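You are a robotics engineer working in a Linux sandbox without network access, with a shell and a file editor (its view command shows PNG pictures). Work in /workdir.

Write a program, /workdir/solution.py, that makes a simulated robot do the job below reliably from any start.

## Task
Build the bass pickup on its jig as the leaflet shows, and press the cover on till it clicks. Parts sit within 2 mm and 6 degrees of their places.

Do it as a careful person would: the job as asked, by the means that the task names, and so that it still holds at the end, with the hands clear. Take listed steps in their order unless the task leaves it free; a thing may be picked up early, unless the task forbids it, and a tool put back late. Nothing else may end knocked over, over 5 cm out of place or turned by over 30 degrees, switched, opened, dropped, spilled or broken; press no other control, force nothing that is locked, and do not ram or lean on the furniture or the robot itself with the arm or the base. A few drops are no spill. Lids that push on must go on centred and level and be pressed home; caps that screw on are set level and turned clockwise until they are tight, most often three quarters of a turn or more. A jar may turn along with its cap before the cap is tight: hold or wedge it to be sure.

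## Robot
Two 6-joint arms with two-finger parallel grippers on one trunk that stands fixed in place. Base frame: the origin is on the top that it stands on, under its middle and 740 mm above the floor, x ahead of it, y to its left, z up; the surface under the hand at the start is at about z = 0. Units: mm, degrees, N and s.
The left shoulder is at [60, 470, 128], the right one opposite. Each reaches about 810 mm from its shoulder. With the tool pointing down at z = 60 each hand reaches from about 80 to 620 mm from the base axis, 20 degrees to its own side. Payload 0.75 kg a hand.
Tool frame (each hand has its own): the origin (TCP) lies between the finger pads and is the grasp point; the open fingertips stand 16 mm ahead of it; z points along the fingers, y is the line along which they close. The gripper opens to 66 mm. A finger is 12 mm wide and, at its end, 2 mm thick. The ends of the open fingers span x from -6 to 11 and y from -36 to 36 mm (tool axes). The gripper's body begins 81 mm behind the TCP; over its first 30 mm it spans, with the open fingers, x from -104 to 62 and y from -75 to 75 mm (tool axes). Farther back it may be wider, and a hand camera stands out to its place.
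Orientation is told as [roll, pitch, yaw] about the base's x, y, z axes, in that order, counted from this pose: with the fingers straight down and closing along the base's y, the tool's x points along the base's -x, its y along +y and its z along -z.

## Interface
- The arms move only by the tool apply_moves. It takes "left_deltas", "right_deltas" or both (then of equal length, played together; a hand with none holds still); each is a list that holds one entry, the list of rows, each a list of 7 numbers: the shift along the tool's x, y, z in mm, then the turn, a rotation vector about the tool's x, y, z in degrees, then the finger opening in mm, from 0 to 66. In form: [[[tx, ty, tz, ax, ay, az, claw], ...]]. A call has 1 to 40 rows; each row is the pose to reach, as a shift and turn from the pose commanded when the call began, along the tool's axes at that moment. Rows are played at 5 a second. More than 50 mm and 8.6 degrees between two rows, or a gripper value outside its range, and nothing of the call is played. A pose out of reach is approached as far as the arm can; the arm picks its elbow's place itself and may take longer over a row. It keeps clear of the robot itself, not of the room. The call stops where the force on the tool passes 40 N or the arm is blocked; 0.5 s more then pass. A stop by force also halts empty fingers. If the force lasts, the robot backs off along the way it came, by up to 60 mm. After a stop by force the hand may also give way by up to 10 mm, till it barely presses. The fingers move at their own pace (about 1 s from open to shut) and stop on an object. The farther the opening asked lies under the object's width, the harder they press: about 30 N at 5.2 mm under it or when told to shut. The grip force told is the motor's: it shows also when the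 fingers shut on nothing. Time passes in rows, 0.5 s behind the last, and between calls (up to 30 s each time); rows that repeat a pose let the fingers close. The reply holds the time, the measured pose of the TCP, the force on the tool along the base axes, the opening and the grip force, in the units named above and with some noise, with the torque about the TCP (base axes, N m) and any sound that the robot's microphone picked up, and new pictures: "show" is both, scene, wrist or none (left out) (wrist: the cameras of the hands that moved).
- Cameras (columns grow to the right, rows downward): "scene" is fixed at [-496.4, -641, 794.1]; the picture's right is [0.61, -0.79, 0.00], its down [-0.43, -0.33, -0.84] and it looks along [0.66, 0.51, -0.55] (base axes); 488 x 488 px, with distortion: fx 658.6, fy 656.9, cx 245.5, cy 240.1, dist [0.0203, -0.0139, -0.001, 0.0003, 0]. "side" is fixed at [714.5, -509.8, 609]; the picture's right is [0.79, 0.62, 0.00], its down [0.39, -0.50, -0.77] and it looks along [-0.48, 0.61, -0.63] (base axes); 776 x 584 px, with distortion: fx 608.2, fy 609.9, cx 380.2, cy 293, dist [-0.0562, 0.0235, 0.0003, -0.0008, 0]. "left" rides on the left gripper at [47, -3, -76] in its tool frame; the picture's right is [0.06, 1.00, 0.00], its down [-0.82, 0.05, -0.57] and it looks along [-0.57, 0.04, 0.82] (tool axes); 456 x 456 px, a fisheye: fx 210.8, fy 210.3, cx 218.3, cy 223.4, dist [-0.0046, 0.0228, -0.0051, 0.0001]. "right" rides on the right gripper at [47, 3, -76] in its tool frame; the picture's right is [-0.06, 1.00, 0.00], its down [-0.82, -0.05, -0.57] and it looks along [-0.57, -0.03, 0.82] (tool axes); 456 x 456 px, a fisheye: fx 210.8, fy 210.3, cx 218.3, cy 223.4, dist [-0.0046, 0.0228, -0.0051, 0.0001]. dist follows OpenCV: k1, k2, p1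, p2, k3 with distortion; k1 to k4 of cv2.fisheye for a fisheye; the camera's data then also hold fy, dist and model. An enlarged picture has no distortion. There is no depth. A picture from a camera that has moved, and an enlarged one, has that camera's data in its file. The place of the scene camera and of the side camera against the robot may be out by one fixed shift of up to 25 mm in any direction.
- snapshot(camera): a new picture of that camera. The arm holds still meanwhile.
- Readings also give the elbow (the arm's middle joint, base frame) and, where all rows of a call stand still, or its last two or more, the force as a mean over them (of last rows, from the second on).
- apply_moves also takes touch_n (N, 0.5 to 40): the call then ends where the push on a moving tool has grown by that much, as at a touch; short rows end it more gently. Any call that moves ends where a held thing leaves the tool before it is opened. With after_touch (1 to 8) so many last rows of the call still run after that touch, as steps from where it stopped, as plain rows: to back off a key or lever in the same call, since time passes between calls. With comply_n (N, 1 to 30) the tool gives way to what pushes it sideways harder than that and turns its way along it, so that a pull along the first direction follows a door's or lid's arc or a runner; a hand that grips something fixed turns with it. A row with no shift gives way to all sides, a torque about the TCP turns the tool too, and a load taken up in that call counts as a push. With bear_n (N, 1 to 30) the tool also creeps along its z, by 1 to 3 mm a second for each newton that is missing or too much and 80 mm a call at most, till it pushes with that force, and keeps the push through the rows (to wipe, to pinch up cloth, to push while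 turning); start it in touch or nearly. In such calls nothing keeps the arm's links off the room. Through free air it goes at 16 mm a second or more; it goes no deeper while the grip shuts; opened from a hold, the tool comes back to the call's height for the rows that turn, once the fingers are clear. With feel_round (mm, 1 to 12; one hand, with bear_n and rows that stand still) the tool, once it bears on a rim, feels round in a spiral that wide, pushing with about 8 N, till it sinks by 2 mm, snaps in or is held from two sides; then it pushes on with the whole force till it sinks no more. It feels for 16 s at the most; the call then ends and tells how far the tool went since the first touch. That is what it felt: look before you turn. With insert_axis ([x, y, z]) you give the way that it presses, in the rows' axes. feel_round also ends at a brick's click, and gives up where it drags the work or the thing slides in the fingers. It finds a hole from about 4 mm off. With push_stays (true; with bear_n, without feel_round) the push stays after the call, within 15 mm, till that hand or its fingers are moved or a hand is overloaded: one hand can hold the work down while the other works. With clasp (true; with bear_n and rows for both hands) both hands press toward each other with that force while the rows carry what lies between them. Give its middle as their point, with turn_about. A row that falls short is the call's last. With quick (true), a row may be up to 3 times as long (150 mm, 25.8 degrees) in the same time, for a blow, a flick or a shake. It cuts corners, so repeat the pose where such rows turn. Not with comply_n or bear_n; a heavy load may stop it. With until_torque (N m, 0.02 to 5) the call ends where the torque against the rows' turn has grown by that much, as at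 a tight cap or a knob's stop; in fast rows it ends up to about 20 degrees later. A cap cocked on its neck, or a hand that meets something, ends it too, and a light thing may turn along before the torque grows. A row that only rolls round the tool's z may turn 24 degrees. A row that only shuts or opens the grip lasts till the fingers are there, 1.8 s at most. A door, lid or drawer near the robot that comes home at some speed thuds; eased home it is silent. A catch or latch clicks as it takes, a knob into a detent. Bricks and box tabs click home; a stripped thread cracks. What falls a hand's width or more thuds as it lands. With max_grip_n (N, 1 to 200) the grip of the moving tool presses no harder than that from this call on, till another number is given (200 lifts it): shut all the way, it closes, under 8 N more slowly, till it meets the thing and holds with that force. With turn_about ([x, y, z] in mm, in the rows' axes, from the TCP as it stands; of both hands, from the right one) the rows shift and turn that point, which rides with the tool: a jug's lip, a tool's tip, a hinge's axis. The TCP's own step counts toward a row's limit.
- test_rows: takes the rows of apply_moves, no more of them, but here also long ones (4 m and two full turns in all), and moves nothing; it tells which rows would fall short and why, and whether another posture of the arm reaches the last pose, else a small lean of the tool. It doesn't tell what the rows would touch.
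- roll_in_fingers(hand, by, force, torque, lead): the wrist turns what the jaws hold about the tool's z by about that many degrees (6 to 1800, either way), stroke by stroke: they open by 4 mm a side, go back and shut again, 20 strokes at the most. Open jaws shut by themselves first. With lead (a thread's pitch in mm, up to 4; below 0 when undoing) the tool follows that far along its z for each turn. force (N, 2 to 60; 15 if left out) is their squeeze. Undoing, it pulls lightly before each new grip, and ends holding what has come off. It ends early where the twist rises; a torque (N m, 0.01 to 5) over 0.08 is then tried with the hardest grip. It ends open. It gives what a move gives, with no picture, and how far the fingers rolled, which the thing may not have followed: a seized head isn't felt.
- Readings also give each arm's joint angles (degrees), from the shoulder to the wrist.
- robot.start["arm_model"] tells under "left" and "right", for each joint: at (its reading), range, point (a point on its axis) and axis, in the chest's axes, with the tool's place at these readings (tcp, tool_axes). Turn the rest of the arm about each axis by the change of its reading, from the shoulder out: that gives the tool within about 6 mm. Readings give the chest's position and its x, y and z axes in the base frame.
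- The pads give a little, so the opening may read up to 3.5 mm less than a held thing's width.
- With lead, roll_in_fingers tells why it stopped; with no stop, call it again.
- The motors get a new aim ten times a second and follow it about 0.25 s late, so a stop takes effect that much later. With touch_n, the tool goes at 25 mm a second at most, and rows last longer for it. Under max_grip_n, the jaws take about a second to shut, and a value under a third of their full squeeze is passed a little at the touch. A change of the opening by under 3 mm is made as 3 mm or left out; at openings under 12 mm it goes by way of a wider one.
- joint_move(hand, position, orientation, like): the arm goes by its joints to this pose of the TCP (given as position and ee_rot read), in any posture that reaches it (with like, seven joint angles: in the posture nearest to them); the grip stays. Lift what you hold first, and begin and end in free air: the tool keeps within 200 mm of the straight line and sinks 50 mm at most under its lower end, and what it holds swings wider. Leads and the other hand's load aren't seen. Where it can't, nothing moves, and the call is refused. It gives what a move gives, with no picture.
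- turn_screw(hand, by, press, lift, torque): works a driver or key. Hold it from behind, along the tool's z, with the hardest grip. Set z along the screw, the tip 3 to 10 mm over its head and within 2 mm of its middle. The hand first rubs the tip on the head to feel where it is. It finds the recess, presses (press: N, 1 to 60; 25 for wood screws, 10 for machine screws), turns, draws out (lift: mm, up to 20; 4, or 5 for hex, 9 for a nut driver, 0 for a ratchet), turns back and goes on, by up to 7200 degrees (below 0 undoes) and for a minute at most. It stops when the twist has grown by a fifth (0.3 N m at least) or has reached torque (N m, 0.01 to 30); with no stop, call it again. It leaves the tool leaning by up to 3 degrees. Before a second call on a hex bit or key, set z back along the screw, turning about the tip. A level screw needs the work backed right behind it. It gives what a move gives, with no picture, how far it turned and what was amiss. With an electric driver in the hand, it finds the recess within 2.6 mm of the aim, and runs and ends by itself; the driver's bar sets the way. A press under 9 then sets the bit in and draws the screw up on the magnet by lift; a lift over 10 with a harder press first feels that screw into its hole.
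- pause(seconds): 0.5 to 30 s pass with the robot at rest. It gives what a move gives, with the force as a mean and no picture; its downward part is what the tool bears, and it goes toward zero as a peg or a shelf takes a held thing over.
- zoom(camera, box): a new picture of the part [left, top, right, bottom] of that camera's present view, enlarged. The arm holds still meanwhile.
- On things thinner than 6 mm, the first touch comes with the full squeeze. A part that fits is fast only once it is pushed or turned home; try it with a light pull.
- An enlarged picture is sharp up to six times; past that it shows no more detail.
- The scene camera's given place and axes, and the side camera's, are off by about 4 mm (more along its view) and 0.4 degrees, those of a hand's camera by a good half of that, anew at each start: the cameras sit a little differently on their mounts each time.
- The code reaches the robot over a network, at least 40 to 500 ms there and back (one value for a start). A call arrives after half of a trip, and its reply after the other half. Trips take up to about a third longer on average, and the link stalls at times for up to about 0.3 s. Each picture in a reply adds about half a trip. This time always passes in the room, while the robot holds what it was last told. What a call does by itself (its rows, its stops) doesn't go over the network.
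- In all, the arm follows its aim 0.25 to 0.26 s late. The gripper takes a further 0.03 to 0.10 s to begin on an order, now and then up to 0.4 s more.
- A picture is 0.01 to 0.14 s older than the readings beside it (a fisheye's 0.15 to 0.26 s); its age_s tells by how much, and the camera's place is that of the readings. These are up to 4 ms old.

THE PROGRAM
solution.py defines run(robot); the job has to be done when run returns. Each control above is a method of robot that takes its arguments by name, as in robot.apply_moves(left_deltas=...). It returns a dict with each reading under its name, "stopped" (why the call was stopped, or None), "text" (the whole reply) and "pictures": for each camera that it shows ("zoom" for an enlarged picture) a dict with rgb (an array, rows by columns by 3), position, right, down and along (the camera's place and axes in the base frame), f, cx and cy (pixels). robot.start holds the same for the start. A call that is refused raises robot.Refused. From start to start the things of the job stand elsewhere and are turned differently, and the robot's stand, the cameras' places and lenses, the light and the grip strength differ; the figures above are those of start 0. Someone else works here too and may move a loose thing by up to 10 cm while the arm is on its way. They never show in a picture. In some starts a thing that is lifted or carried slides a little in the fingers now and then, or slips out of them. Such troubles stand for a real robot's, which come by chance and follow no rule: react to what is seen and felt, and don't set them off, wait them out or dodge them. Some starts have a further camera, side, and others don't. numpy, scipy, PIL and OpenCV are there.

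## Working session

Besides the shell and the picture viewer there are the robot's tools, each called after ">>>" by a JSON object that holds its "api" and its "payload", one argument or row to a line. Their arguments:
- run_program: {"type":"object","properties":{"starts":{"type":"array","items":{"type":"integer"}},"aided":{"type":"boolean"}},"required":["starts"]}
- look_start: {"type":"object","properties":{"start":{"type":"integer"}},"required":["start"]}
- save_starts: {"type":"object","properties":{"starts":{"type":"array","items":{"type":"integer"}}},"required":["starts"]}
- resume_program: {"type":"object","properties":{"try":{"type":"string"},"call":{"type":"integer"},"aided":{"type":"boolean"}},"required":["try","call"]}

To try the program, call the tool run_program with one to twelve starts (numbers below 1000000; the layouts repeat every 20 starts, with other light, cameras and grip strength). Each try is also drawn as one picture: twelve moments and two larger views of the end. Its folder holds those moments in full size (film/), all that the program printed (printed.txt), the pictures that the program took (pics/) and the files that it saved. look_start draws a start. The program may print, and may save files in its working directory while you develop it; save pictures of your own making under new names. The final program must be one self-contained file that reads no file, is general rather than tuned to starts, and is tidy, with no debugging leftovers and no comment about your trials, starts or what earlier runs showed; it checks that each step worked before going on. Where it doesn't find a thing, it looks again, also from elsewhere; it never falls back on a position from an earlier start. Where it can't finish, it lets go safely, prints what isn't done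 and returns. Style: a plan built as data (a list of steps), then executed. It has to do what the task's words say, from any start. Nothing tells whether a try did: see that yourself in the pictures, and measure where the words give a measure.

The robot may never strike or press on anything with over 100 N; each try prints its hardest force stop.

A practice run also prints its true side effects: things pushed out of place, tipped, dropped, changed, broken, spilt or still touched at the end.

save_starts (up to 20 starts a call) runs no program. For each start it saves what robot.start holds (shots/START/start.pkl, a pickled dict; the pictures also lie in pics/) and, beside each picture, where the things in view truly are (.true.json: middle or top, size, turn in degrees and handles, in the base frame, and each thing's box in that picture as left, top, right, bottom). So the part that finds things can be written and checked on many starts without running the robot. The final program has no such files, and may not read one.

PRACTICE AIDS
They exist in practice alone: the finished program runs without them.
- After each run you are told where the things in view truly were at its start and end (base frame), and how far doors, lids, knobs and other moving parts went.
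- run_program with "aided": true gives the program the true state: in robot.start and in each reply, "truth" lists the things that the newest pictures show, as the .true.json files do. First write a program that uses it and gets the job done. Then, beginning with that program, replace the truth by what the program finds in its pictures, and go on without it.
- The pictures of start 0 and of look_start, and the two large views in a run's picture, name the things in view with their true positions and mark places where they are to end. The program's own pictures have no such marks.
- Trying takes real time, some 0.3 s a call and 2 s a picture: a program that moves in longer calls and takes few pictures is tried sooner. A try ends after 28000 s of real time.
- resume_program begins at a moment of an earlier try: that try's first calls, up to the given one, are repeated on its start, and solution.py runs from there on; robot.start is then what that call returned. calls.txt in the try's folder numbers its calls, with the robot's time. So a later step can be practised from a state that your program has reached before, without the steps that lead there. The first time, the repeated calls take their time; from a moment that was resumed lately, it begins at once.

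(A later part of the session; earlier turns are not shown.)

```bash
cd /workdir; cat > lay.py <<'E'
import json,glob,pickle
for s in range(20):
    T={}
    for f in glob.glob(f'shots/{s}/pics/*.true.json'):
        for t in json.load(open(f))['things']:
            T[(t['name'],tuple(t['centre']))]=t
    d=pickle.load(open(f'shots/{s}/start.pkl','rb'))
    print('==',s,list(d['pictures']),d['left_position'],d['right_position'],d['chest position'],d['arm_model']['left']['point'][1], d['pictures']['left']['f'],d['pictures']['left']['rgb'].shape, d['pictures']['scene']['position'])
    for k in sorted(T):
        t=T[k]
        if 'pole' in t['name']: continue
        print('  ',t['name'],t['centre'],t['size'],t['yaw'],t['tilt'],t['foot_top_z'],{a:b for a,b in t.items() if a not in('name','centre','size','yaw','tilt','foot_top_z','box')})
    print('   poles',[(*T[k]['centre'],T[k]['tilt']) for k in T if 'pole' in k[0]], {tuple(T[k]['size']) for k in T if 'pole' in k[0]})
E
python3 lay.py; python3 -c "import cv2,scipy,numpy;print(cv2.__version__,scipy.__version__,numpy.__version__)"; python3 -c "import matplotlib"
```

```text
== 0 ['scene', 'right', 'left', 'side'] [349.6, 44.4, 213.2] [284.1, -211.0, 291.1] [-0.2, 0.1, 128.0] [60.0, 470.0, 0.0] 210.8 (456, 456, 3) [-496.4 -641.   794.1]
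   brass baseplate [258.0, 247.0, 26.0] [114.0, 51.0, 20.0] -92.0 0 [16.0, 36.0] {}
   copper coil [373.0, -137.0, 21.0] [87.0, 22.0, 13.0] 169.0 0 [14.0, 27.0] {}
   copper coil [447.0, -228.0, 7.0] [87.0, 22.0, 13.0] 93.0 0 [0.0, 13.0] {}
   ferrite bar [318.0, 245.0, 19.0] [68.0, 12.0, 6.0] -92.0 0 [16.0, 22.0] {}
   pickup cover [372.0, 217.0, 19.0] [94.0, 51.0, 22.0] -106.0 0 [8.0, 30.0] {}
   pickup jig [287.0, 44.0, 17.0] [170.0, 110.0, 34.0] 171.0 0 [0.0, 34.0] {}
   pickup leaflet [564.0, 44.0, 133.0] [420.0, 193.0, 265.0] -92.0 0 [0.0, 265.0] {}
   shell board [313.0, 245.0, 8.0] [140.0, 220.0, 16.0] -92.0 0 [0.0, 16.0] {}
   poles [(265.0, -78.0, 12.0, 0), (331.0, -81.0, 12.0, 0), (227.0, -81.0, 12.0, 0), (250.0, -257.0, 12.0, 0), (292.0, -111.0, 18.0, 0), (292.0, -147.0, 18.0, 0), (292.0, -183.0, 18.0, 0), (292.0, -219.0, 18.0, 0)] {(10.0, 10.0, 23.0)}
== 1 ['scene', 'right', 'left', 'side'] [394.3, 469.5, 201.7] [292.9, -299.6, 342.1] [0.0, 0.1, 127.8] [60.0, 470.0, 0.0] 210.8 (456, 456, 3) [-184.2 -375.4  744.8]
   brass baseplate [267.0, 238.0, 26.0] [114.0, 51.0, 20.0] -89.0 0 [16.0, 36.0] {}
   copper coil [292.0, -104.0, 21.0] [87.0, 22.0, 13.0] 29.0 0 [14.0, 27.0] {}
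   copper coil [417.0, -111.0, 21.0] [87.0, 22.0, 13.0] 85.0 0 [14.0, 27.0] {}
   ferrite bar [327.0, 239.0, 19.0] [68.0, 12.0, 6.0] -89.0 0 [16.0, 22.0] {}
   pickup cover [395.0, 239.0, 19.0] [94.0, 51.0, 22.0] -89.0 0 [8.0, 30.0] {}
   pickup jig [302.0, 42.0, 17.0] [170.0, 110.0, 34.0] -82.0 0 [0.0, 34.0] {}
   shell board [322.0, 239.0, 8.0] [140.0, 220.0, 16.0] -89.0 0 [0.0, 16.0] {}
   poles [(379.0, -77.0, 12.0, 0), (438.0, -255.0, 12.0, 0), (209.0, -82.0, 12.0, 0), (250.0, -219.0, 18.0, 0), (377.0, -249.0, 12.0, 0), (343.0, -250.0, 12.0, 0), (292.0, -183.0, 18.0, 0), (292.0, -219.0, 18.0, 0), (320.0, -165.0, 7.0, 0)] {(10.0, 10.0, 23.0), (150.0, 220.0, 14.0)}
== 2 ['scene', 'right', 'left', 'side'] [287.1, 1.8, 212.2] [315.9, -381.7, 333.4] [0.1, -0.1, 127.9] [60.0, 470.0, 0.0] 210.8 (456, 456, 3) [ -63.  -500.6  830.1]
   brass baseplate [179.0, 228.0, 26.0] [114.0, 51.0, 20.0] -90.0 0 [16.0, 36.0] {}
   copper coil [88.0, -78.0, 11.0] [87.0, 22.0, 13.0] 95.0 90 [0.0, 22.0] {}
   copper coil [270.0, -94.0, 21.0] [87.0, 22.0, 13.0] -2.0 0 [14.0, 27.0] {}
   ferrite bar [239.0, 227.0, 19.0] [68.0, 12.0, 6.0] -90.0 0 [16.0, 22.0] {}
   pickup cover [291.0, 229.0, 19.0] [94.0, 51.0, 22.0] -90.0 0 [8.0, 30.0] {}
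   pickup jig [220.0, 40.0, 17.0] [170.0, 110.0, 34.0] -90.0 0 [0.0, 34.0] {}
   pickup leaflet [470.0, 39.0, 133.0] [420.0, 193.0, 265.0] -88.0 0 [0.0, 265.0] {}
   poles [(150.0, -111.0, 18.0, 0), (200.0, -74.0, 12.0, 0), (344.0, -142.0, 12.0, 0), (150.0, -219.0, 18.0, 0), (261.0, -250.0, 12.0, 0), (192.0, -147.0, 18.0, 0), (192.0, -183.0, 18.0, 0), (202.0, -251.0, 12.0, 0), (220.0, -165.0, 7.0, 0)] {(10.0, 10.0, 23.0), (150.0, 220.0, 14.0)}
== 3 ['scene', 'right', 'left', 'side'] [351.1, 29.9, 213.2] [287.4, -206.6, 278.4] [0.0, 0.0, 128.1] [60.0, 470.0, 0.0] 210.8 (456, 456, 3) [-116.7 -303.9  833.1]
   brass baseplate [265.0, 240.0, 26.0] [114.0, 51.0, 20.0] -90.0 0 [16.0, 36.0] {}
   copper coil [229.0, -251.0, 18.0] [87.0, 22.0, 13.0] -107.0 15 [0.0, 36.0] {}
   copper coil [348.0, -165.0, 21.0] [87.0, 22.0, 13.0] -90.0 0 [14.0, 27.0] {}
   ferrite bar [325.0, 240.0, 19.0] [68.0, 12.0, 6.0] -90.0 0 [16.0, 22.0] {}
   pickup cover [448.0, 305.0, 16.0] [94.0, 51.0, 22.0] -19.0 7 [0.0, 31.0] {}
   pickup jig [239.0, 53.0, 17.0] [170.0, 110.0, 34.0] 129.0 0 [0.0, 34.0] {}
   pickup leaflet [569.0, -8.0, 133.0] [420.0, 193.0, 265.0] -93.0 0 [0.0, 265.0] {}
   poles [(274.0, -77.0, 12.0, 0), (311.0, -78.0, 12.0, 0), (438.0, -201.0, 12.0, 0), (443.0, -252.0, 12.0, 0), (292.0, -111.0, 18.0, 0), (345.0, -79.0, 12.0, 0), (292.0, -183.0, 18.0, 0), (292.0, -219.0, 18.0, 0), (320.0, -165.0, 7.0, 0)] {(10.0, 10.0, 23.0), (150.0, 220.0, 14.0)}
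== 4 ['scene', 'right', 'left', 'side'] [287.6, 3.2, 212.9] [319.1, -270.2, 253.4] [0.0, 0.1, 128.1] [60.0, 470.0, 0.0] 210.8 (456, 456, 3) [-230.2 -395.3  735. ]
   brass baseplate [215.0, 240.0, 26.0] [114.0, 51.0, 20.0] -90.0 0 [16.0, 36.0] {}
   copper coil [321.0, -134.0, 21.0] [87.0, 22.0, 13.0] -50.0 0 [14.0, 27.0] {}
   copper coil [347.0, -236.0, 21.0] [87.0, 22.0, 13.0] -98.0 0 [14.0, 27.0] {}
   ferrite bar [275.0, 240.0, 19.0] [68.0, 12.0, 6.0] -90.0 0 [16.0, 22.0] {}
   pickup cover [346.0, 301.0, 19.0] [94.0, 51.0, 22.0] 42.0 0 [8.0, 30.0] {}
   pickup jig [210.0, 76.0, 17.0] [170.0, 110.0, 34.0] 12.0 0 [0.0, 34.0] {}
   pickup leaflet [529.0, 55.0, 133.0] [420.0, 193.0, 265.0] -90.0 0 [0.0, 265.0] {}
   poles [(378.0, -77.0, 12.0, 0), (385.0, -187.0, 12.0, 0), (145.0, -186.0, 12.0, 0), (300.0, -73.0, 12.0, 0), (242.0, -111.0, 18.0, 0), (242.0, -147.0, 18.0, 0), (242.0, -183.0, 18.0, 0), (237.0, -246.0, 12.0, 0), (270.0, -165.0, 7.0, 0)] {(10.0, 10.0, 23.0), (150.0, 220.0, 14.0)}
== 5 ['scene', 'right', 'left', 'side'] [395.2, 470.9, 232.9] [324.2, -386.6, 240.0] [0.1, 0.0, 127.9] [60.0, 470.0, 0.0] 210.8 (456, 456, 3) [-188.6 -356.5  877.5]
   brass baseplate [266.0, 223.0, 26.0] [114.0, 51.0, 20.0] -81.0 0 [16.0, 36.0] {}
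   copper coil [369.0, -264.0, 11.0] [87.0, 22.0, 13.0] -175.0 90 [0.0, 22.0] {}
   copper coil [403.0, -165.0, 21.0] [87.0, 22.0, 13.0] -90.0 0 [14.0, 27.0] {}
   ferrite bar [326.0, 233.0, 19.0] [68.0, 12.0, 6.0] -81.0 0 [16.0, 22.0] {}
   pickup cover [394.0, 216.0, 19.0] [94.0, 51.0, 22.0] 76.0 0 [8.0, 30.0] {}
   pickup jig [249.0, 26.0, 17.0] [170.0, 110.0, 34.0] -64.0 0 [0.0, 34.0] {}
   shell board [321.0, 232.0, 8.0] [140.0, 220.0, 16.0] -81.0 0 [0.0, 16.0] {}
   poles [(250.0, -111.0, 18.0, 0), (202.0, -200.0, 12.0, 0), (245.0, -252.0, 12.0, 0), (441.0, -222.0, 12.0, 0), (292.0, -111.0, 18.0, 0), (292.0, -147.0, 18.0, 0), (365.0, -64.0, 5.0, 90), (292.0, -219.0, 18.0, 0), (320.0, -165.0, 7.0, 0)] {(10.0, 10.0, 23.0), (150.0, 220.0, 14.0)}
== 6 ['scene', 'right', 'left', 'side'] [345.5, 65.4, 213.7] [291.1, -301.2, 328.6] [-0.0, 0.1, 128.0] [60.0, 470.0, 0.0] 210.8 (456, 456, 3) [-125.8 -442.8  754.6]
   brass baseplate [265.0, 240.0, 26.0] [114.0, 51.0, 20.0] -90.0 0 [16.0, 36.0] {}
   copper coil [322.0, -93.0, 21.0] [87.0, 22.0, 13.0] 8.0 0 [14.0, 27.0] {}
   copper coil [451.0, -97.0, 11.0] [87.0, 22.0, 13.0] 95.0 90 [0.0, 22.0] {}
   ferrite bar [325.0, 240.0, 19.0] [68.0, 12.0, 6.0] -90.0 0 [16.0, 22.0] {}
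   pickup cover [393.0, 240.0, 19.0] [94.0, 51.0, 22.0] -90.0 0 [8.0, 30.0] {}
   pickup jig [267.0, 57.0, 17.0] [170.0, 110.0, 34.0] -64.0 0 [0.0, 34.0] {}
   pickup leaflet [577.0, 80.0, 133.0] [420.0, 193.0, 265.0] -91.0 0 [0.0, 265.0] {}
   shell board [320.0, 240.0, 8.0] [140.0, 220.0, 16.0] -90.0 0 [0.0, 16.0] {}
   poles [(202.0, -107.0, 12.0, 0), (189.0, -143.0, 5.0, 90), (250.0, -183.0, 18.0, 0), (414.0, -257.0, 12.0, 0), (292.0, -183.0, 18.0, 0), (292.0, -147.0, 18.0, 0), (287.0, -250.0, 12.0, 0), (292.0, -219.0, 18.0, 0)] {(10.0, 10.0, 23.0)}
== 7 ['scene', 'right', 'left', 'side'] [350.5, 37.7, 213.4] [301.2, -341.2, 320.2] [-0.0, -0.0, 128.1] [60.0, 470.0, 0.0] 210.8 (456, 456, 3) [ 797.8 -416.1  585.5]
   brass baseplate [252.0, 238.0, 26.0] [114.0, 51.0, 20.0] -90.0 0 [16.0, 36.0] {}
   copper coil [371.0, -193.0, 21.0] [87.0, 22.0, 13.0] 65.0 0 [14.0, 27.0] {}
   copper coil [428.0, -209.0, 21.0] [87.0, 22.0, 13.0] 88.0 0 [14.0, 27.0] {}
   ferrite bar [312.0, 237.0, 19.0] [68.0, 12.0, 6.0] -90.0 0 [16.0, 22.0] {}
   pickup cover [391.0, 265.0, 19.0] [94.0, 51.0, 22.0] 78.0 0 [8.0, 30.0] {}
   pickup jig [349.0, 45.0, 17.0] [170.0, 110.0, 34.0] 33.0 0 [0.0, 34.0] {}
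   pickup leaflet [568.0, 0.0, 133.0] [420.0, 193.0, 265.0] -90.0 0 [0.0, 265.0] {}
   shell board [307.0, 237.0, 8.0] [140.0, 220.0, 16.0] -90.0 0 [0.0, 16.0] {}
   poles [(250.0, -111.0, 18.0, 0), (199.0, -242.0, 12.0, 0), (339.0, -83.0, 12.0, 0), (362.0, -267.0, 12.0, 0), (292.0, -111.0, 18.0, 0), (292.0, -147.0, 18.0, 0), (292.0, -183.0, 18.0, 0), (292.0, -219.0, 18.0, 0)] {(10.0, 10.0, 23.0)}
== 8 ['scene', 'right', 'left', 'side'] [394.6, 470.6, 202.0] [341.0, -396.5, 324.4] [-0.1, 0.0, 128.0] [60.0, 470.0, 0.0] 210.8 (456, 456, 3) [-293.  -472.3  742.6]
   brass baseplate [215.0, 190.0, 26.0] [114.0, 51.0, 20.0] -90.0 0 [16.0, 36.0] {}
   copper coil [329.0, -193.0, 21.0] [87.0, 22.0, 13.0] -118.0 0 [14.0, 27.0] {}
   copper coil [364.0, -298.0, 18.0] [87.0, 22.0, 13.0] -134.0 18 [0.0, 37.0] {}
   ferrite bar [275.0, 190.0, 19.0] [68.0, 12.0, 6.0] -90.0 0 [16.0, 22.0] {}
   pickup cover [351.0, 149.0, 19.0] [94.0, 51.0, 22.0] 84.0 0 [8.0, 30.0] {}
   pickup jig [295.0, -14.0, 17.0] [170.0, 110.0, 34.0] 110.0 0 [0.0, 34.0] {}
   shell board [270.0, 190.0, 8.0] [140.0, 220.0, 16.0] -90.0 0 [0.0, 16.0] {}
   poles [(150.0, -133.0, 12.0, 0), (248.0, -132.0, 12.0, 0), (389.0, -152.0, 12.0, 0), (185.0, -117.0, 5.0, 90), (242.0, -161.0, 18.0, 0), (242.0, -197.0, 18.0, 0), (235.0, -312.0, 5.0, 90), (284.0, -302.0, 12.0, 0), (270.0, -215.0, 7.0, 0)] {(10.0, 10.0, 23.0), (150.0, 220.0, 14.0)}
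== 9 ['scene', 'right', 'left', 'side'] [347.7, 55.4, 213.4] [344.3, -236.8, 263.0] [-0.0, 0.3, 128.0] [60.0, 470.0, 0.0] 210.8 (456, 456, 3) [ -90.8 -388.5  794.8]
   brass baseplate [206.0, 229.0, 26.0] [114.0, 51.0, 20.0] -91.0 0 [16.0, 36.0] {}
   copper coil [326.0, -119.0, 21.0] [87.0, 22.0, 13.0] 163.0 0 [14.0, 27.0] {}
   copper coil [377.0, -209.0, 21.0] [87.0, 22.0, 13.0] 76.0 0 [14.0, 27.0] {}
   ferrite bar [266.0, 228.0, 19.0] [68.0, 12.0, 6.0] -91.0 0 [16.0, 22.0] {}
   pickup cover [351.0, 304.0, 17.0] [94.0, 51.0, 22.0] -101.0 8 [0.0, 34.0] {}
   pickup jig [287.0, 39.0, 17.0] [170.0, 110.0, 34.0] -168.0 0 [0.0, 34.0] {}
   pickup leaflet [533.0, 28.0, 133.0] [420.0, 193.0, 265.0] -90.0 0 [0.0, 265.0] {}
   poles [(178.0, -72.0, 12.0, 0), (392.0, -76.0, 12.0, 0), (144.0, -226.0, 12.0, 0), (162.0, -252.0, 12.0, 0), (242.0, -111.0, 18.0, 0), (219.0, -247.0, 12.0, 0), (252.0, -262.0, 5.0, 90), (242.0, -219.0, 18.0, 0), (270.0, -165.0, 7.0, 0)] {(10.0, 10.0, 23.0), (150.0, 220.0, 14.0)}
== 10 ['scene', 'right', 'left', 'side'] [346.7, 61.6, 213.5] [276.7, -220.4, 307.6] [-0.0, -0.0, 128.1] [60.0, 470.0, 0.0] 210.8 (456, 456, 3) [-272.9 -488.4  625. ]
   brass baseplate [215.0, 240.0, 26.0] [114.0, 51.0, 20.0] -90.0 0 [16.0, 36.0] {}
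   copper coil [318.0, -155.0, 21.0] [87.0, 22.0, 13.0] -89.0 0 [14.0, 27.0] {}
   copper coil [353.0, -165.0, 21.0] [87.0, 22.0, 13.0] -90.0 0 [14.0, 27.0] {}
   ferrite bar [275.0, 240.0, 19.0] [68.0, 12.0, 6.0] -90.0 0 [16.0, 22.0] {}
   pickup cover [353.0, 253.0, 19.0] [94.0, 51.0, 22.0] 121.0 0 [8.0, 30.0] {}
   pickup jig [288.0, 85.0, 17.0] [170.0, 110.0, 34.0] 177.0 0 [0.0, 34.0] {}
   pickup leaflet [522.0, -48.0, 133.0] [420.0, 193.0, 265.0] -86.0 0 [0.0, 265.0] {}
   shell board [270.0, 240.0, 8.0] [140.0, 220.0, 16.0] -90.0 0 [0.0, 16.0] {}
   poles [(146.0, -251.0, 12.0, 0), (143.0, -100.0, 12.0, 0), (232.0, -77.0, 12.0, 0), (180.0, -260.0, 5.0, 90), (242.0, -111.0, 18.0, 0), (293.0, -252.0, 12.0, 0), (242.0, -183.0, 18.0, 0), (242.0, -219.0, 18.0, 0)] {(10.0, 10.0, 23.0)}
== 11 ['scene', 'right', 'left', 'side'] [287.4, -7.3, 213.3] [360.4, -352.6, 274.4] [-0.1, 0.3, 128.0] [60.0, 470.0, 0.0] 210.8 (456, 456, 3) [-134.2 -105.9 1338.3]
   brass baseplate [257.0, 176.0, 26.0] [114.0, 51.0, 20.0] -98.0 0 [16.0, 36.0] {}
   copper coil [348.0, -165.0, 21.0] [87.0, 22.0, 13.0] -90.0 0 [14.0, 27.0] {}
   copper coil [403.0, -165.0, 21.0] [87.0, 22.0, 13.0] -90.0 0 [14.0, 27.0] {}
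   ferrite bar [317.0, 168.0, 19.0] [68.0, 12.0, 6.0] -98.0 0 [16.0, 22.0] {}
   pickup cover [421.0, 182.0, 17.0] [94.0, 51.0, 22.0] 87.0 9 [0.0, 34.0] {}
   pickup jig [267.0, -2.0, 17.0] [170.0, 110.0, 34.0] -170.0 0 [0.0, 34.0] {}
   shell board [312.0, 169.0, 8.0] [140.0, 220.0, 16.0] -98.0 0 [0.0, 16.0] {}
   poles [(192.0, -152.0, 12.0, 0), (195.0, -221.0, 12.0, 0), (342.0, -253.0, 12.0, 0), (250.0, -219.0, 18.0, 0), (292.0, -111.0, 18.0, 0), (293.0, -252.0, 12.0, 0), (292.0, -183.0, 18.0, 0), (292.0, -219.0, 18.0, 0), (320.0, -165.0, 7.0, 0)] {(10.0, 10.0, 23.0), (150.0, 220.0, 14.0)}
== 12 ['scene', 'right', 'left', 'side'] [287.3, -3.2, 213.1] [340.9, -365.5, 252.7] [-0.0, 0.1, 128.0] [60.0, 470.0, 0.0] 210.8 (456, 456, 3) [ 697.2 -526.3  669.9]
   brass baseplate [265.0, 190.0, 26.0] [114.0, 51.0, 20.0] -90.0 0 [16.0, 36.0] {}
   copper coil [336.0, -170.0, 21.0] [87.0, 22.0, 13.0] 93.0 0 [14.0, 27.0] {}
   copper coil [396.0, -307.0, 16.0] [87.0, 22.0, 13.0] -131.0 14 [0.0, 33.0] {}
   ferrite bar [325.0, 190.0, 19.0] [68.0, 12.0, 6.0] -90.0 0 [16.0, 22.0] {}
   pickup cover [415.0, 278.0, 17.0] [94.0, 51.0, 22.0] -123.0 6 [0.0, 33.0] {}
   pickup jig [374.0, 16.0, 17.0] [170.0, 110.0, 34.0] -90.0 0 [0.0, 34.0] {}
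   shell board [320.0, 190.0, 8.0] [140.0, 220.0, 16.0] -90.0 0 [0.0, 16.0] {}
   poles [(195.0, -282.0, 12.0, 0), (250.0, -197.0, 18.0, 0), (250.0, -233.0, 18.0, 0), (234.0, -307.0, 12.0, 0), (292.0, -161.0, 18.0, 0), (292.0, -197.0, 18.0, 0), (292.0, -233.0, 18.0, 0), (292.0, -269.0, 18.0, 0), (320.0, -215.0, 7.0, 0)] {(10.0, 10.0, 23.0), (150.0, 220.0, 14.0)}
== 13 ['scene', 'right', 'left', 'side'] [288.0, -2.9, 213.2] [283.1, -308.5, 311.9] [-0.0, -0.1, 128.0] [60.0, 470.0, 0.0] 210.8 (456, 456, 3) [775.9 -64.6 698. ]
   brass baseplate [224.0, 178.0, 26.0] [114.0, 51.0, 20.0] -82.0 0 [16.0, 36.0] {}
   copper coil [298.0, -215.0, 21.0] [87.0, 22.0, 13.0] -90.0 0 [14.0, 27.0] {}
   copper coil [353.0, -215.0, 21.0] [87.0, 22.0, 13.0] -90.0 0 [14.0, 27.0] {}
   ferrite bar [284.0, 186.0, 19.0] [68.0, 12.0, 6.0] -82.0 0 [16.0, 22.0] {}
   pickup cover [351.0, 195.0, 19.0] [94.0, 51.0, 22.0] -82.0 0 [8.0, 30.0] {}
   pickup jig [228.0, -20.0, 17.0] [170.0, 110.0, 34.0] -135.0 0 [0.0, 34.0] {}
   pickup leaflet [526.0, -36.0, 133.0] [420.0, 193.0, 265.0] -90.0 0 [0.0, 265.0] {}
   shell board [279.0, 185.0, 8.0] [140.0, 220.0, 16.0] -82.0 0 [0.0, 16.0] {}
   poles [(153.0, -180.0, 12.0, 0), (359.0, -295.0, 12.0, 0), (395.0, -164.0, 12.0, 0), (395.0, -255.0, 12.0, 0), (242.0, -161.0, 18.0, 0), (242.0, -197.0, 18.0, 0), (280.0, -314.0, 5.0, 90), (242.0, -269.0, 18.0, 0)] {(10.0, 10.0, 23.0)}
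== 14 ['scene', 'right', 'left', 'side'] [350.4, 27.1, 213.0] [352.9, -370.8, 299.4] [-0.1, 0.0, 128.2] [60.0, 470.0, 0.0] 210.8 (456, 456, 3) [-288.6 -552.6  576.7]
   brass baseplate [270.0, 232.0, 26.0] [114.0, 51.0, 20.0] -95.0 0 [16.0, 36.0] {}
   copper coil [348.0, -165.0, 21.0] [87.0, 22.0, 13.0] -90.0 0 [14.0, 27.0] {}
   copper coil [409.0, -220.0, 21.0] [87.0, 22.0, 13.0] 132.0 0 [14.0, 27.0] {}
   ferrite bar [330.0, 227.0, 19.0] [68.0, 12.0, 6.0] -95.0 0 [16.0, 22.0] {}
   pickup cover [409.0, 275.0, 19.0] [94.0, 51.0, 22.0] -108.0 0 [8.0, 30.0] {}
   pickup jig [275.0, 25.0, 17.0] [170.0, 110.0, 34.0] -98.0 0 [0.0, 34.0] {}
   pickup leaflet [574.0, 112.0, 133.0] [420.0, 193.0, 265.0] -88.0 0 [0.0, 265.0] {}
   poles [(198.0, -194.0, 12.0, 0), (208.0, -246.0, 12.0, 0), (193.0, -98.0, 12.0, 0), (250.0, -219.0, 18.0, 0), (292.0, -111.0, 18.0, 0), (308.0, -253.0, 12.0, 0), (292.0, -183.0, 18.0, 0), (259.0, -263.0, 5.0, 90), (320.0, -165.0, 7.0, 0)] {(10.0, 10.0, 23.0), (150.0, 220.0, 14.0)}
== 15 ['scene', 'right', 'left', 'side'] [394.5, 468.5, 202.0] [285.5, -306.7, 306.0] [0.0, 0.0, 127.9] [60.0, 470.0, 0.0] 210.8 (456, 456, 3) [-258.6 -368.9  822.1]
   brass baseplate [216.0, 212.0, 26.0] [114.0, 51.0, 20.0] -72.0 0 [16.0, 36.0] {}
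   copper coil [298.0, -165.0, 21.0] [87.0, 22.0, 13.0] -90.0 0 [14.0, 27.0] {}
   copper coil [334.0, -235.0, 21.0] [87.0, 22.0, 13.0] 176.0 0 [14.0, 27.0] {}
   ferrite bar [273.0, 231.0, 19.0] [68.0, 12.0, 6.0] -72.0 0 [16.0, 22.0] {}
   pickup cover [337.0, 253.0, 19.0] [94.0, 51.0, 22.0] -72.0 0 [8.0, 30.0] {}
   pickup jig [263.0, 21.0, 17.0] [170.0, 110.0, 34.0] 5.0 0 [0.0, 34.0] {}
   shell board [268.0, 229.0, 8.0] [140.0, 220.0, 16.0] -72.0 0 [0.0, 16.0] {}
   poles [(145.0, -87.0, 12.0, 0), (142.0, -170.0, 12.0, 0), (245.0, -79.0, 12.0, 0), (200.0, -219.0, 18.0, 0), (242.0, -111.0, 18.0, 0), (242.0, -147.0, 18.0, 0), (242.0, -183.0, 18.0, 0), (254.0, -248.0, 12.0, 0), (270.0, -165.0, 7.0, 0)] {(10.0, 10.0, 23.0), (150.0, 220.0, 14.0)}
== 16 ['scene', 'right', 'left', 'side'] [287.5, 10.8, 213.7] [305.6, -286.7, 326.8] [0.0, 0.1, 128.0] [60.0, 470.0, 0.0] 210.8 (456, 456, 3) [524.8 562.1 718.5]
   brass baseplate [264.0, 244.0, 26.0] [114.0, 51.0, 20.0] -88.0 0 [16.0, 36.0] {}
   copper coil [348.0, -165.0, 21.0] [87.0, 22.0, 13.0] -90.0 0 [14.0, 27.0] {}
   copper coil [403.0, -165.0, 21.0] [87.0, 22.0, 13.0] -90.0 0 [14.0, 27.0] {}
   ferrite bar [324.0, 246.0, 19.0] [68.0, 12.0, 6.0] -88.0 0 [16.0, 22.0] {}
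   pickup cover [393.0, 289.0, 19.0] [94.0, 51.0, 22.0] 137.0 0 [8.0, 30.0] {}
   pickup jig [237.0, 42.0, 17.0] [170.0, 110.0, 34.0] 53.0 0 [0.0, 34.0] {}
   shell board [319.0, 246.0, 8.0] [140.0, 220.0, 16.0] -88.0 0 [0.0, 16.0] {}
   poles [(252.0, -80.0, 12.0, 0), (422.0, -256.0, 12.0, 0), (198.0, -81.0, 12.0, 0), (250.0, -219.0, 18.0, 0), (284.0, -251.0, 12.0, 0), (292.0, -147.0, 18.0, 0), (292.0, -183.0, 18.0, 0), (347.0, -251.0, 12.0, 0), (320.0, -165.0, 7.0, 0)] {(10.0, 10.0, 23.0), (150.0, 220.0, 14.0)}
== 17 ['scene', 'right', 'left', 'side'] [394.5, 471.4, 201.9] [315.8, -275.3, 335.1] [-0.1, 0.0, 127.9] [60.0, 470.0, 0.0] 210.8 (456, 456, 3) [-141.2 -571.8 1110.1]
   brass baseplate [266.0, 231.0, 26.0] [114.0, 51.0, 20.0] -81.0 0 [16.0, 36.0] {}
   copper coil [322.0, -158.0, 21.0] [87.0, 22.0, 13.0] -92.0 0 [14.0, 27.0] {}
   copper coil [403.0, -137.0, 21.0] [87.0, 22.0, 13.0] -21.0 0 [14.0, 27.0] {}
   ferrite bar [325.0, 241.0, 19.0] [68.0, 12.0, 6.0] -81.0 0 [16.0, 22.0] {}
   pickup cover [413.0, 274.0, 19.0] [94.0, 51.0, 22.0] -92.0 0 [8.0, 30.0] {}
   pickup jig [348.0, 23.0, 17.0] [170.0, 110.0, 34.0] -33.0 0 [0.0, 34.0] {}
   shell board [320.0, 240.0, 8.0] [140.0, 220.0, 16.0] -81.0 0 [0.0, 16.0] {}
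   poles [(198.0, -85.0, 12.0, 0), (193.0, -198.0, 12.0, 0), (247.0, -256.0, 12.0, 0), (205.0, -239.0, 12.0, 0), (292.0, -111.0, 18.0, 0), (309.0, -251.0, 12.0, 0), (292.0, -183.0, 18.0, 0), (337.0, -247.0, 12.0, 0), (320.0, -165.0, 7.0, 0)] {(10.0, 10.0, 23.0), (150.0, 220.0, 14.0)}
== 18 ['scene', 'right', 'left', 'side'] [349.2, 45.1, 213.0] [284.1, -211.2, 317.1] [0.0, 0.1, 128.0] [60.0, 470.0, 0.0] 210.8 (456, 456, 3) [-159.4 -442.   662.3]
   brass baseplate [265.0, 240.0, 26.0] [114.0, 51.0, 20.0] -90.0 0 [16.0, 36.0] {}
   copper coil [348.0, -165.0, 21.0] [87.0, 22.0, 13.0] -90.0 0 [14.0, 27.0] {}
   copper coil [419.0, -196.0, 21.0] [87.0, 22.0, 13.0] -104.0 0 [14.0, 27.0] {}
   ferrite bar [325.0, 240.0, 19.0] [68.0, 12.0, 6.0] -90.0 0 [16.0, 22.0] {}
   pickup cover [408.0, 227.0, 19.0] [94.0, 51.0, 22.0] -70.0 0 [8.0, 30.0] {}
   pickup jig [346.0, 52.0, 17.0] [170.0, 110.0, 34.0] -64.0 0 [0.0, 34.0] {}
   pickup leaflet [566.0, 50.0, 133.0] [420.0, 193.0, 265.0] -92.0 0 [0.0, 265.0] {}
   shell board [320.0, 240.0, 8.0] [140.0, 220.0, 16.0] -90.0 0 [0.0, 16.0] {}
   poles [(198.0, -120.0, 12.0, 0), (383.0, -78.0, 12.0, 0), (220.0, -77.0, 12.0, 0), (193.0, -197.0, 12.0, 0), (292.0, -111.0, 18.0, 0), (292.0, -147.0, 18.0, 0), (292.0, -183.0, 18.0, 0), (292.0, -219.0, 18.0, 0)] {(10.0, 10.0, 23.0)}
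== 19 ['scene', 'right', 'left', 'side'] [287.3, -0.3, 211.7] [300.6, -353.2, 311.2] [-0.1, -0.1, 128.0] [60.0, 470.0, 0.0] 210.8 (456, 456, 3) [-340.  -489.3  623.1]
   brass baseplate [165.0, 238.0, 26.0] [114.0, 51.0, 20.0] -93.0 0 [16.0, 36.0] {}
   copper coil [253.0, -139.0, 21.0] [87.0, 22.0, 13.0] -70.0 0 [14.0, 27.0] {}
   copper coil [303.0, -165.0, 21.0] [87.0, 22.0, 13.0] -90.0 0 [14.0, 27.0] {}
   ferrite bar [225.0, 234.0, 19.0] [68.0, 12.0, 6.0] -93.0 0 [16.0, 22.0] {}
   pickup cover [293.0, 230.0, 19.0] [94.0, 51.0, 22.0] -93.0 0 [8.0, 30.0] {}
   pickup jig [220.0, 40.0, 17.0] [170.0, 110.0, 34.0] -90.0 0 [0.0, 34.0] {}
   pickup leaflet [451.0, 99.0, 133.0] [420.0, 193.0, 265.0] -91.0 0 [0.0, 265.0] {}
   poles [(94.0, -220.0, 12.0, 0), (339.0, -215.0, 12.0, 0), (104.0, -80.0, 12.0, 0), (99.0, -250.0, 12.0, 0), (192.0, -111.0, 18.0, 0), (237.0, -261.0, 5.0, 90), (192.0, -183.0, 18.0, 0), (192.0, -219.0, 18.0, 0), (220.0, -165.0, 7.0, 0)] {(10.0, 10.0, 23.0), (150.0, 220.0, 14.0)}
4.12.0 1.16.1 2.3.5Traceback (most recent call last):
  File "<string>", line 1, in <module>
    import matplotlib
ModuleNotFoundError: No module named 'matplotlib'
```

```bash
cd /workdir; cat > solution.py <<'E'
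import numpy as np
def run(robot):
    print({k:v for k,v in robot.start.items() if k not in('pictures','text','arm_model')})
    for cam,box in [('left',[60,190,360,420]),('left',[140,200,250,310]),('left',[220,200,330,310]),('left',[140,300,250,410]),('left',[230,300,340,410]),('left',[50,300,160,410]),('left',[70,200,180,310]),('left',[280,40,420,200]),('left',[150,0,300,160]),('left',[0,30,160,200]),('scene',[200,90,410,300]),('side',[400,200,560,320]),('side',[320,260,470,370]),('side',[200,320,420,540])]:
        r=robot.zoom(camera=cam,box=box)
        p=r['pictures']['zoom']
        print(r['text'],{a:(b if a!='rgb' else b.shape) for a,b in p.items()})
E
```

```text
(no output)
```

>>> {"api": "run_program", "payload": {
  "starts": [0],
  "aided": true
}}

```text
start 0: the program ran to its end; ended at 3 s after 14 calls; force stops 0; side effects: none; picture: runs/002_start0/film.png
truly, at the start (base frame, mm): pickup jig middle [287.0, 44.0, 17.0], turned 171.0 degrees; brass baseplate middle [258.0, 247.0, 26.0], turned -92.0 degrees; ferrite bar middle [318.0, 245.0, 19.0], turned -92.0 degrees; copper coil middle [373.0, -137.0, 21.0], turned 169.0 degrees; copper coil middle [447.0, -228.0, 7.0], turned 93.0 degrees; steel pole middle [265.0, -78.0, 12.0], turned -70.0 degrees; steel pole middle [331.0, -81.0, 12.0], turned 27.0 degrees; steel pole middle [227.0, -81.0, 12.0], turned 100.0 degrees; steel pole middle [250.0, -257.0, 12.0], turned -74.0 degrees; steel pole middle [292.0, -111.0, 18.0], turned -90.0 degrees; steel pole middle [292.0, -147.0, 18.0], turned -90.0 degrees; steel pole middle [292.0, -183.0, 18.0], turned -90.0 degrees; steel pole middle [292.0, -219.0, 18.0], turned -90.0 degrees; pickup cover middle [372.0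, 217.0, 19.0], turned -106.0 degrees; pickup leaflet middle [564.0, 44.0, 133.0], turned -92.0 degrees; shell board middle [313.0, 245.0, 8.0], turned -92.0 degrees
truly, at the end (base frame, mm): pickup jig middle [287.0, 44.0, 17.0], turned 171.0 degrees; brass baseplate middle [258.0, 247.0, 26.0], turned -92.0 degrees; ferrite bar middle [318.0, 245.0, 19.0], turned -92.0 degrees; copper coil middle [373.0, -137.0, 21.0], turned 169.0 degrees; copper coil middle [447.0, -228.0, 7.0], turned 93.0 degrees; steel pole middle [265.0, -78.0, 12.0], turned -70.0 degrees; steel pole middle [331.0, -81.0, 12.0], turned 27.0 degrees; steel pole middle [227.0, -81.0, 12.0], turned 100.0 degrees; steel pole middle [250.0, -257.0, 12.0], turned -74.0 degrees; steel pole middle [292.0, -111.0, 18.0], turned -90.0 degrees; steel pole middle [292.0, -147.0, 18.0], turned -90.0 degrees; steel pole middle [292.0, -183.0, 18.0], turned -90.0 degrees; steel pole middle [292.0, -219.0, 18.0], turned -90.0 degrees; pickup cover middle [372.0, 217.0, 19.0], turned -106.0 degrees; pickup leaflet middle [564.0, 44.0, 133.0], turned -92.0 degrees; shell board middle [313.0, 245.0, 8.0], turned -92.0 degrees
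: array([ 0.5622,  0.0469, -0.8256]), 'f': 246.8, 'cx': 529.2, 'cy': -73.6, 'age_s': 0.215, 'rgb': (456, 456, 3)}
2.99 times; it has an f, cx and cy of its own {'position': array([303. ,  41.5, 289.8]), 'right': array([-0.0515,  0.9984,  0.0216]), 'down': array([0.8254, 0.0304, 0.5638]), 'along': array([ 0.5622,  0.0469, -0.8256]), 'f': 630.6, 'cx': 572.2, 'cy': 102.6, 'age_s': 0.231, 'rgb': (456, 456, 3)}
1.07 times; it has an f, cx and cy of its own {'position': array([303. ,  41.5, 289.8]), 'right': array([-0.0515,  0.9984,  0.0216]), 'down': array([0.8254, 0.0304, 0.5638]), 'along': array([ 0.5622,  0.0469, -0.8256]), 'f': 224.7, 'cx': -26.0, 'cy': 481.7, 'age_s': 0.227, 'rgb': (456, 456, 3)}
1.37 times; it has an f, cx and cy of its own {'position': array([303. ,  41.5, 289.8]), 'right': array([-0.0515,  0.9984,  0.0216]), 'down': array([0.8254, 0.0304, 0.5638]), 'along': array([ 0.5622,  0.0469, -0.8256]), 'f': 289.3, 'cx': 209.2, 'cy': 545.9, 'age_s': 0.21, 'rgb': (456, 456, 3)}
1.07 times; it has an f, cx and cy of its own {'position': array([303. ,  41.5, 289.8]), 'right': array([-0.0515,  0.9984,  0.0216]), 'down': array([0.8254, 0.0304, 0.5638]), 'along': array([ 0.5623,  0.0469, -0.8256]), 'f': 224.6, 'cx': 481.5, 'cy': 481.5, 'age_s': 0.217, 'rgb': (456, 456, 3)}
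2.32 times; it has an f, cx and cy of its own {'position': array([-496.4, -641. ,  794.1]), 'right': array([ 0.6083, -0.7937,  0.    ]), 'down': array([-0.4341, -0.3327, -0.8372]), 'along': array([ 0.6645,  0.5092, -0.547 ]), 'f': 1528.5, 'cx': 106.1, 'cy': 348.6, 'age_s': 0.047, 'rgb': (488, 488, 3)}
4.81 times; it has an f, cx and cy of its own {'position': array([ 714.5, -509.8,  609. ]), 'right': array([0.7857, 0.6185, 0.    ]), 'down': array([ 0.3926, -0.4988, -0.7727]), 'along': array([-0.4779,  0.6071, -0.6348]), 'f': 2926.6, 'cx': -95.3, 'cy': 451.5, 'age_s': 0.027, 'rgb': (584, 776, 3)}
5.16 times; it has an f, cx and cy of its own {'position': array([ 714.5, -509.8,  609. ]), 'right': array([0.7857, 0.6185, 0.    ]), 'down': array([ 0.3926, -0.4988, -0.7727]), 'along': array([-0.4779,  0.6071, -0.6348]), 'f': 3140.8, 'cx': 311.1, 'cy': 178.1, 'age_s': 0.019, 'rgb': (584, 776, 3)}
2.62 times; it has an f, cx and cy of its own {'position': array([ 714.5, -509.8,  609. ]), 'right': array([0.7857, 0.6185, 0.    ]), 'down': array([ 0.3926, -0.4988, -0.7727]), 'along': array([-0.4779,  0.6071, -0.6348]), 'f': 1596.2, 'cx': 574.4, 'cy': -70.8, 'age_s': 0.036, 'rgb': (584, 776, 3)}
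```

```bash
cd /workdir; ls -R runs/002_start0; cat runs/002_start0/printed.txt | cut -c1-3000 | head -5; cat runs/002_start0/calls.txt
cat > mont.py <<'E'
import sys,cv2,numpy as np
def mont(ims,cols=3,size=None,labels=None):
    if size: ims=[cv2.resize(i,(size,int(size*i.shape[0]/i.shape[1])),interpolation=cv2.INTER_AREA if size<i.shape[1] else cv2.INTER_CUBIC) for i in ims]
    h=max(i.shape[0] for i in ims);w=max(i.shape[1] for i in ims)
    rows=(len(ims)+cols-1)//cols
    M=np.zeros((rows*h,cols*w,3),np.uint8)
    for k,i in enumerate(ims):
        y,x=k//cols*h,k%cols*w
        M[y:y+i.shape[0],x:x+i.shape[1]]=i
        if labels: cv2.putText(M,str(labels[k]),(x+3,y+14),0,0.45,(0,255,255),1)
    return M
if __name__=='__main__':
    out,cols,size=sys.argv[1],int(sys.argv[2]),int(sys.argv[3])
    fs=sys.argv[4:]
    cv2.imwrite(out,mont([cv2.imread(f) for f in fs],cols,size,['/'.join(f.split('/')[-3::2]) for f in fs]))
E
mkdir -p v; python3 mont.py v/a.png 3 456 $(ls runs/002_start0/pics/*zoom*.png | head -9); python3 mont.py v/b.png 2 776 $(ls runs/002_start0/pics/*zoom*.png | tail -4)
```

```text
runs/002_start0:
calls.txt
film
film.png
pics
printed.txt
solution.py

runs/002_start0/film:
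00_0s.png
01_0s.png
02_0s.png
03_0s.png
04_0s.png
05_0s.png
06_3s.png
07_3s.png
08_3s.png
09_3s.png
10_3s.png
11_3s.png

runs/002_start0/pics:
000_left.json
000_left.png
000_right.json
000_right.png
000_scene.json
000_scene.png
000_side.json
000_side.png
001_zoom.json
001_zoom.png
002_zoom.json
002_zoom.png
003_zoom.json
003_zoom.png
004_zoom.json
004_zoom.png
005_zoom.json
005_zoom.png
006_zoom.json
006_zoom.png
007_zoom.json
007_zoom.png
008_zoom.json
008_zoom.png
009_zoom.json
009_zoom.png
010_zoom.json
010_zoom.png
011_zoom.json
011_zoom.png
012_zoom.json
012_zoom.png
013_zoom.json
013_zoom.png
014_zoom.json
014_zoom.png
{'stopped': None, 't': 0.0, 'left_position': [349.6, 44.4, 213.2], 'left_ee_rot': [1.1, 0.8, -0.5], 'left_force': [0.1, -1.1, 1.1], 'left_torque': [-0.03, -0.01, 0.02], 'left_gripper_width': 65.9, 'left_grasp_force': 0.0, 'left_joint angles': [55.8, 38.2, 0.0, 35.2, 0.1, 108.0, 55.3], 'left_elbow': [191.0, 278.2, 327.1], 'right_position': [284.1, -211.0, 291.1], 'right_ee_rot': [-0.8, 0.7, 0.3], 'right_force': [0.2, -0.1, 0.7], 'right_torque': [0.02, 0.02, -0.03], 'right_gripper_width': 65.9, 'right_grasp_force': 0.1, 'right_joint angles': [49.1, -1.3, 0.0, 79.5, 0.0, 102.9, 48.8], 'right_elbow': [94.0, -430.1, 429.0], 'chest position': [-0.2, 0.1, 128.0], 'chest axes': [[1.0, -0.0002, 0.0], [0.0002, 1.0, 0.0], [0.0, 0.0, 1.0]], 'truth': [{'name': 'pickup jig', 'centre': [287.0, 44.0, 17.0], 'size': [170.0, 110.0, 34.0], 'yaw': 171.0, 'tilt': 0, 'foot_top_z': [0.0, 34.0]}, {'name': 'brass baseplate', 'centre': [258.0, 247.0, 26.0], 'size': [114.0, 51.0, 20.0], 'yaw': -92.0, 'tilt': 0, 'foot_top_z': [16.0, 36.0]}, {'name': 'ferrite bar', 'centre': [318.0, 245.0, 19.0], 'size': [68.0, 12.0, 6.0], 'yaw': -92.0, 'tilt': 0, 'foot_top_z': [16.0, 22.0]}, {'name':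 'copper coil', 'centre': [373.0, -137.0, 21.0], 'size': [87.0, 22.0, 13.0], 'yaw': 169.0, 'tilt': 0, 'foot_top_z': [14.0, 27.0]}, {'name': 'copper coil', 'centre': [447.0, -228.0, 7.0], 'size': [87.0, 22.0, 13.0], 'yaw': 93.0, 'tilt': 0, 'foot_top_z': [0.0, 13.0]}, {'name': 'steel pole', 'centre': [265.0, -78.0, 12.0], 'size': [10.0, 10.0, 23.0], 'yaw': -70.0, 'tilt': 0, 'foot_top_z': [0.0, 23.0]}, {'name': 'steel pole', 'centre': [331.0, -81.0, 12.0], 'size': [10.0, 10.0, 23.0], 'yaw': 27.0, 'tilt': 0, 'foot_top_z': [0.0, 23.0]}, {'name': 'steel pole', 'centre': [227.0, -81.0, 12.0], 'size': [10.0, 10.0, 23.0], 'yaw': 100.0, 'tilt': 0, 'foot_top_z': [0.0, 23.0]}, {'name': 'steel pole', 'centre': [250.0, -257.0, 12.0], 'size': [10.0, 10.0, 23.0], 'yaw': -74.0, 'tilt': 0, 'foot_top_z': [0.0, 23.0]}, {'name': 'steel pole', 'centre': [292.0, -111.0, 18.0], 'size': [10.0, 10.0, 23.0], 'yaw': -90.0, 'tilt': 0, 'foot_top_z': [6.0, 29.0]}, {'name': 'steel pole', 'centre': [292.0, -147.0, 18.0], 'size': [10.0, 10.0, 23.0], 'yaw': -90.0, 'tilt': 0, 'foot_top_z': [6.0, 29.0]}, {'name': 'steel pole', 'centre': [292.0, -183.0, 18.0], 'size': [10.0, 10.0, 23.0], 'yaw': -90.0, 'tilt': 0, 'foot_top_z': [6.0, 29.0]}, {'name': 'steel pole', 'centre': [292.0, -219.0, 18.0], 'size': [10.0, 10.0, 23.0], 'yaw': -90.0, 'tilt': 0, 'foot_top_z': [6.0, 29.0]}, {'name': 'pickup cover', 'centre': [372.0, 217.0, 19.0], 'size': [94.0, 51.0, 22.0], 'yaw': -106.0, 'tilt': 0, 'foot_top_z': [8.0, 30.0]}, {'name': 'pickup leaflet', 'centre': [564.0, 44.0, 133.0], 'size': [420.0, 193.0, 265.0], 'yaw': -92.0, 'tilt': 0, 'foot_top_z': [0.0, 265.0]}, {'name': 'shell board', 'centre': [313.0, 245.0, 8.0], 'size': [140.0, 220.0, 16.0], 'yaw': -92.0, 'tilt': 0, 'foot_top_z': [0.0, 16.0]}]}
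0.50 times; it has an f, cx and cy of its own {'position': array([303.1,  41.5, 289.7]), 'right': array([-0.0515,  0.9984,  0.0196]), 'down': array([0.8247, 0.0315, 0.5647]), 'along': array([ 0.5632,  0.0453, -0.8251]), 'f': 106.3, 'cx': 227.8, 'cy': 227.8, 'age_s': 0.23, 'rgb': (456, 456, 3)}
3.75 times; it has an f, cx and cy of its own {'position': array([302.9,  41.6, 289.8]), 'right': array([-0.0516,  0.9984,  0.0225]), 'down': array([0.8257, 0.03  , 0.5633]), 'along': array([ 0.5617,  0.0476, -0.8259]), 'f': 791.2, 'cx': 328.1, 'cy': 92.4, 'age_s': 0.223, 'rgb': (456, 456, 3)}
3.51 times; it has an f, cx and cy of its own {'position': array([303. ,  41.5, 289.8]), 'right': array([-0.0515,  0.9984,  0.0219]), 'down': array([0.8255, 0.0303, 0.5636]), 'along': array([ 0.562 ,  0.0471, -0.8257]), 'f': 738.9, 'cx': -6.0, 'cy': 94.1, 'age_s': 0.229, 'rgb': (456, 456, 3)}
2.37 times; it has an f, cx and cy of its own {'position': array([303. ,  41.5, 289.8]), 'right': array([-0.0515,  0.9984,  0.0216]), 'down': array([0.8254, 0.0304, 0.5638]), 'along': array([ 0.5622,  0.0469, -0.8256]), 'f': 500.6, 'cx': 311.6, 'cy': -192.0, 'age_s': 0.202, 'rgb': (456, 456, 3)}
1 0.1 s zoom
2 0.4 s zoom
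3 0.6 s zoom
4 0.9 s zoom
5 1.1 s zoom
6 1.4 s zoom
7 1.6 s zoom
8 1.8 s zoom
9 2.1 s zoom
10 2.3 s zoom
11 2.6 s zoom
12 2.8 s zoom
13 3.1 s zoom
14 3.3 s zoom
```

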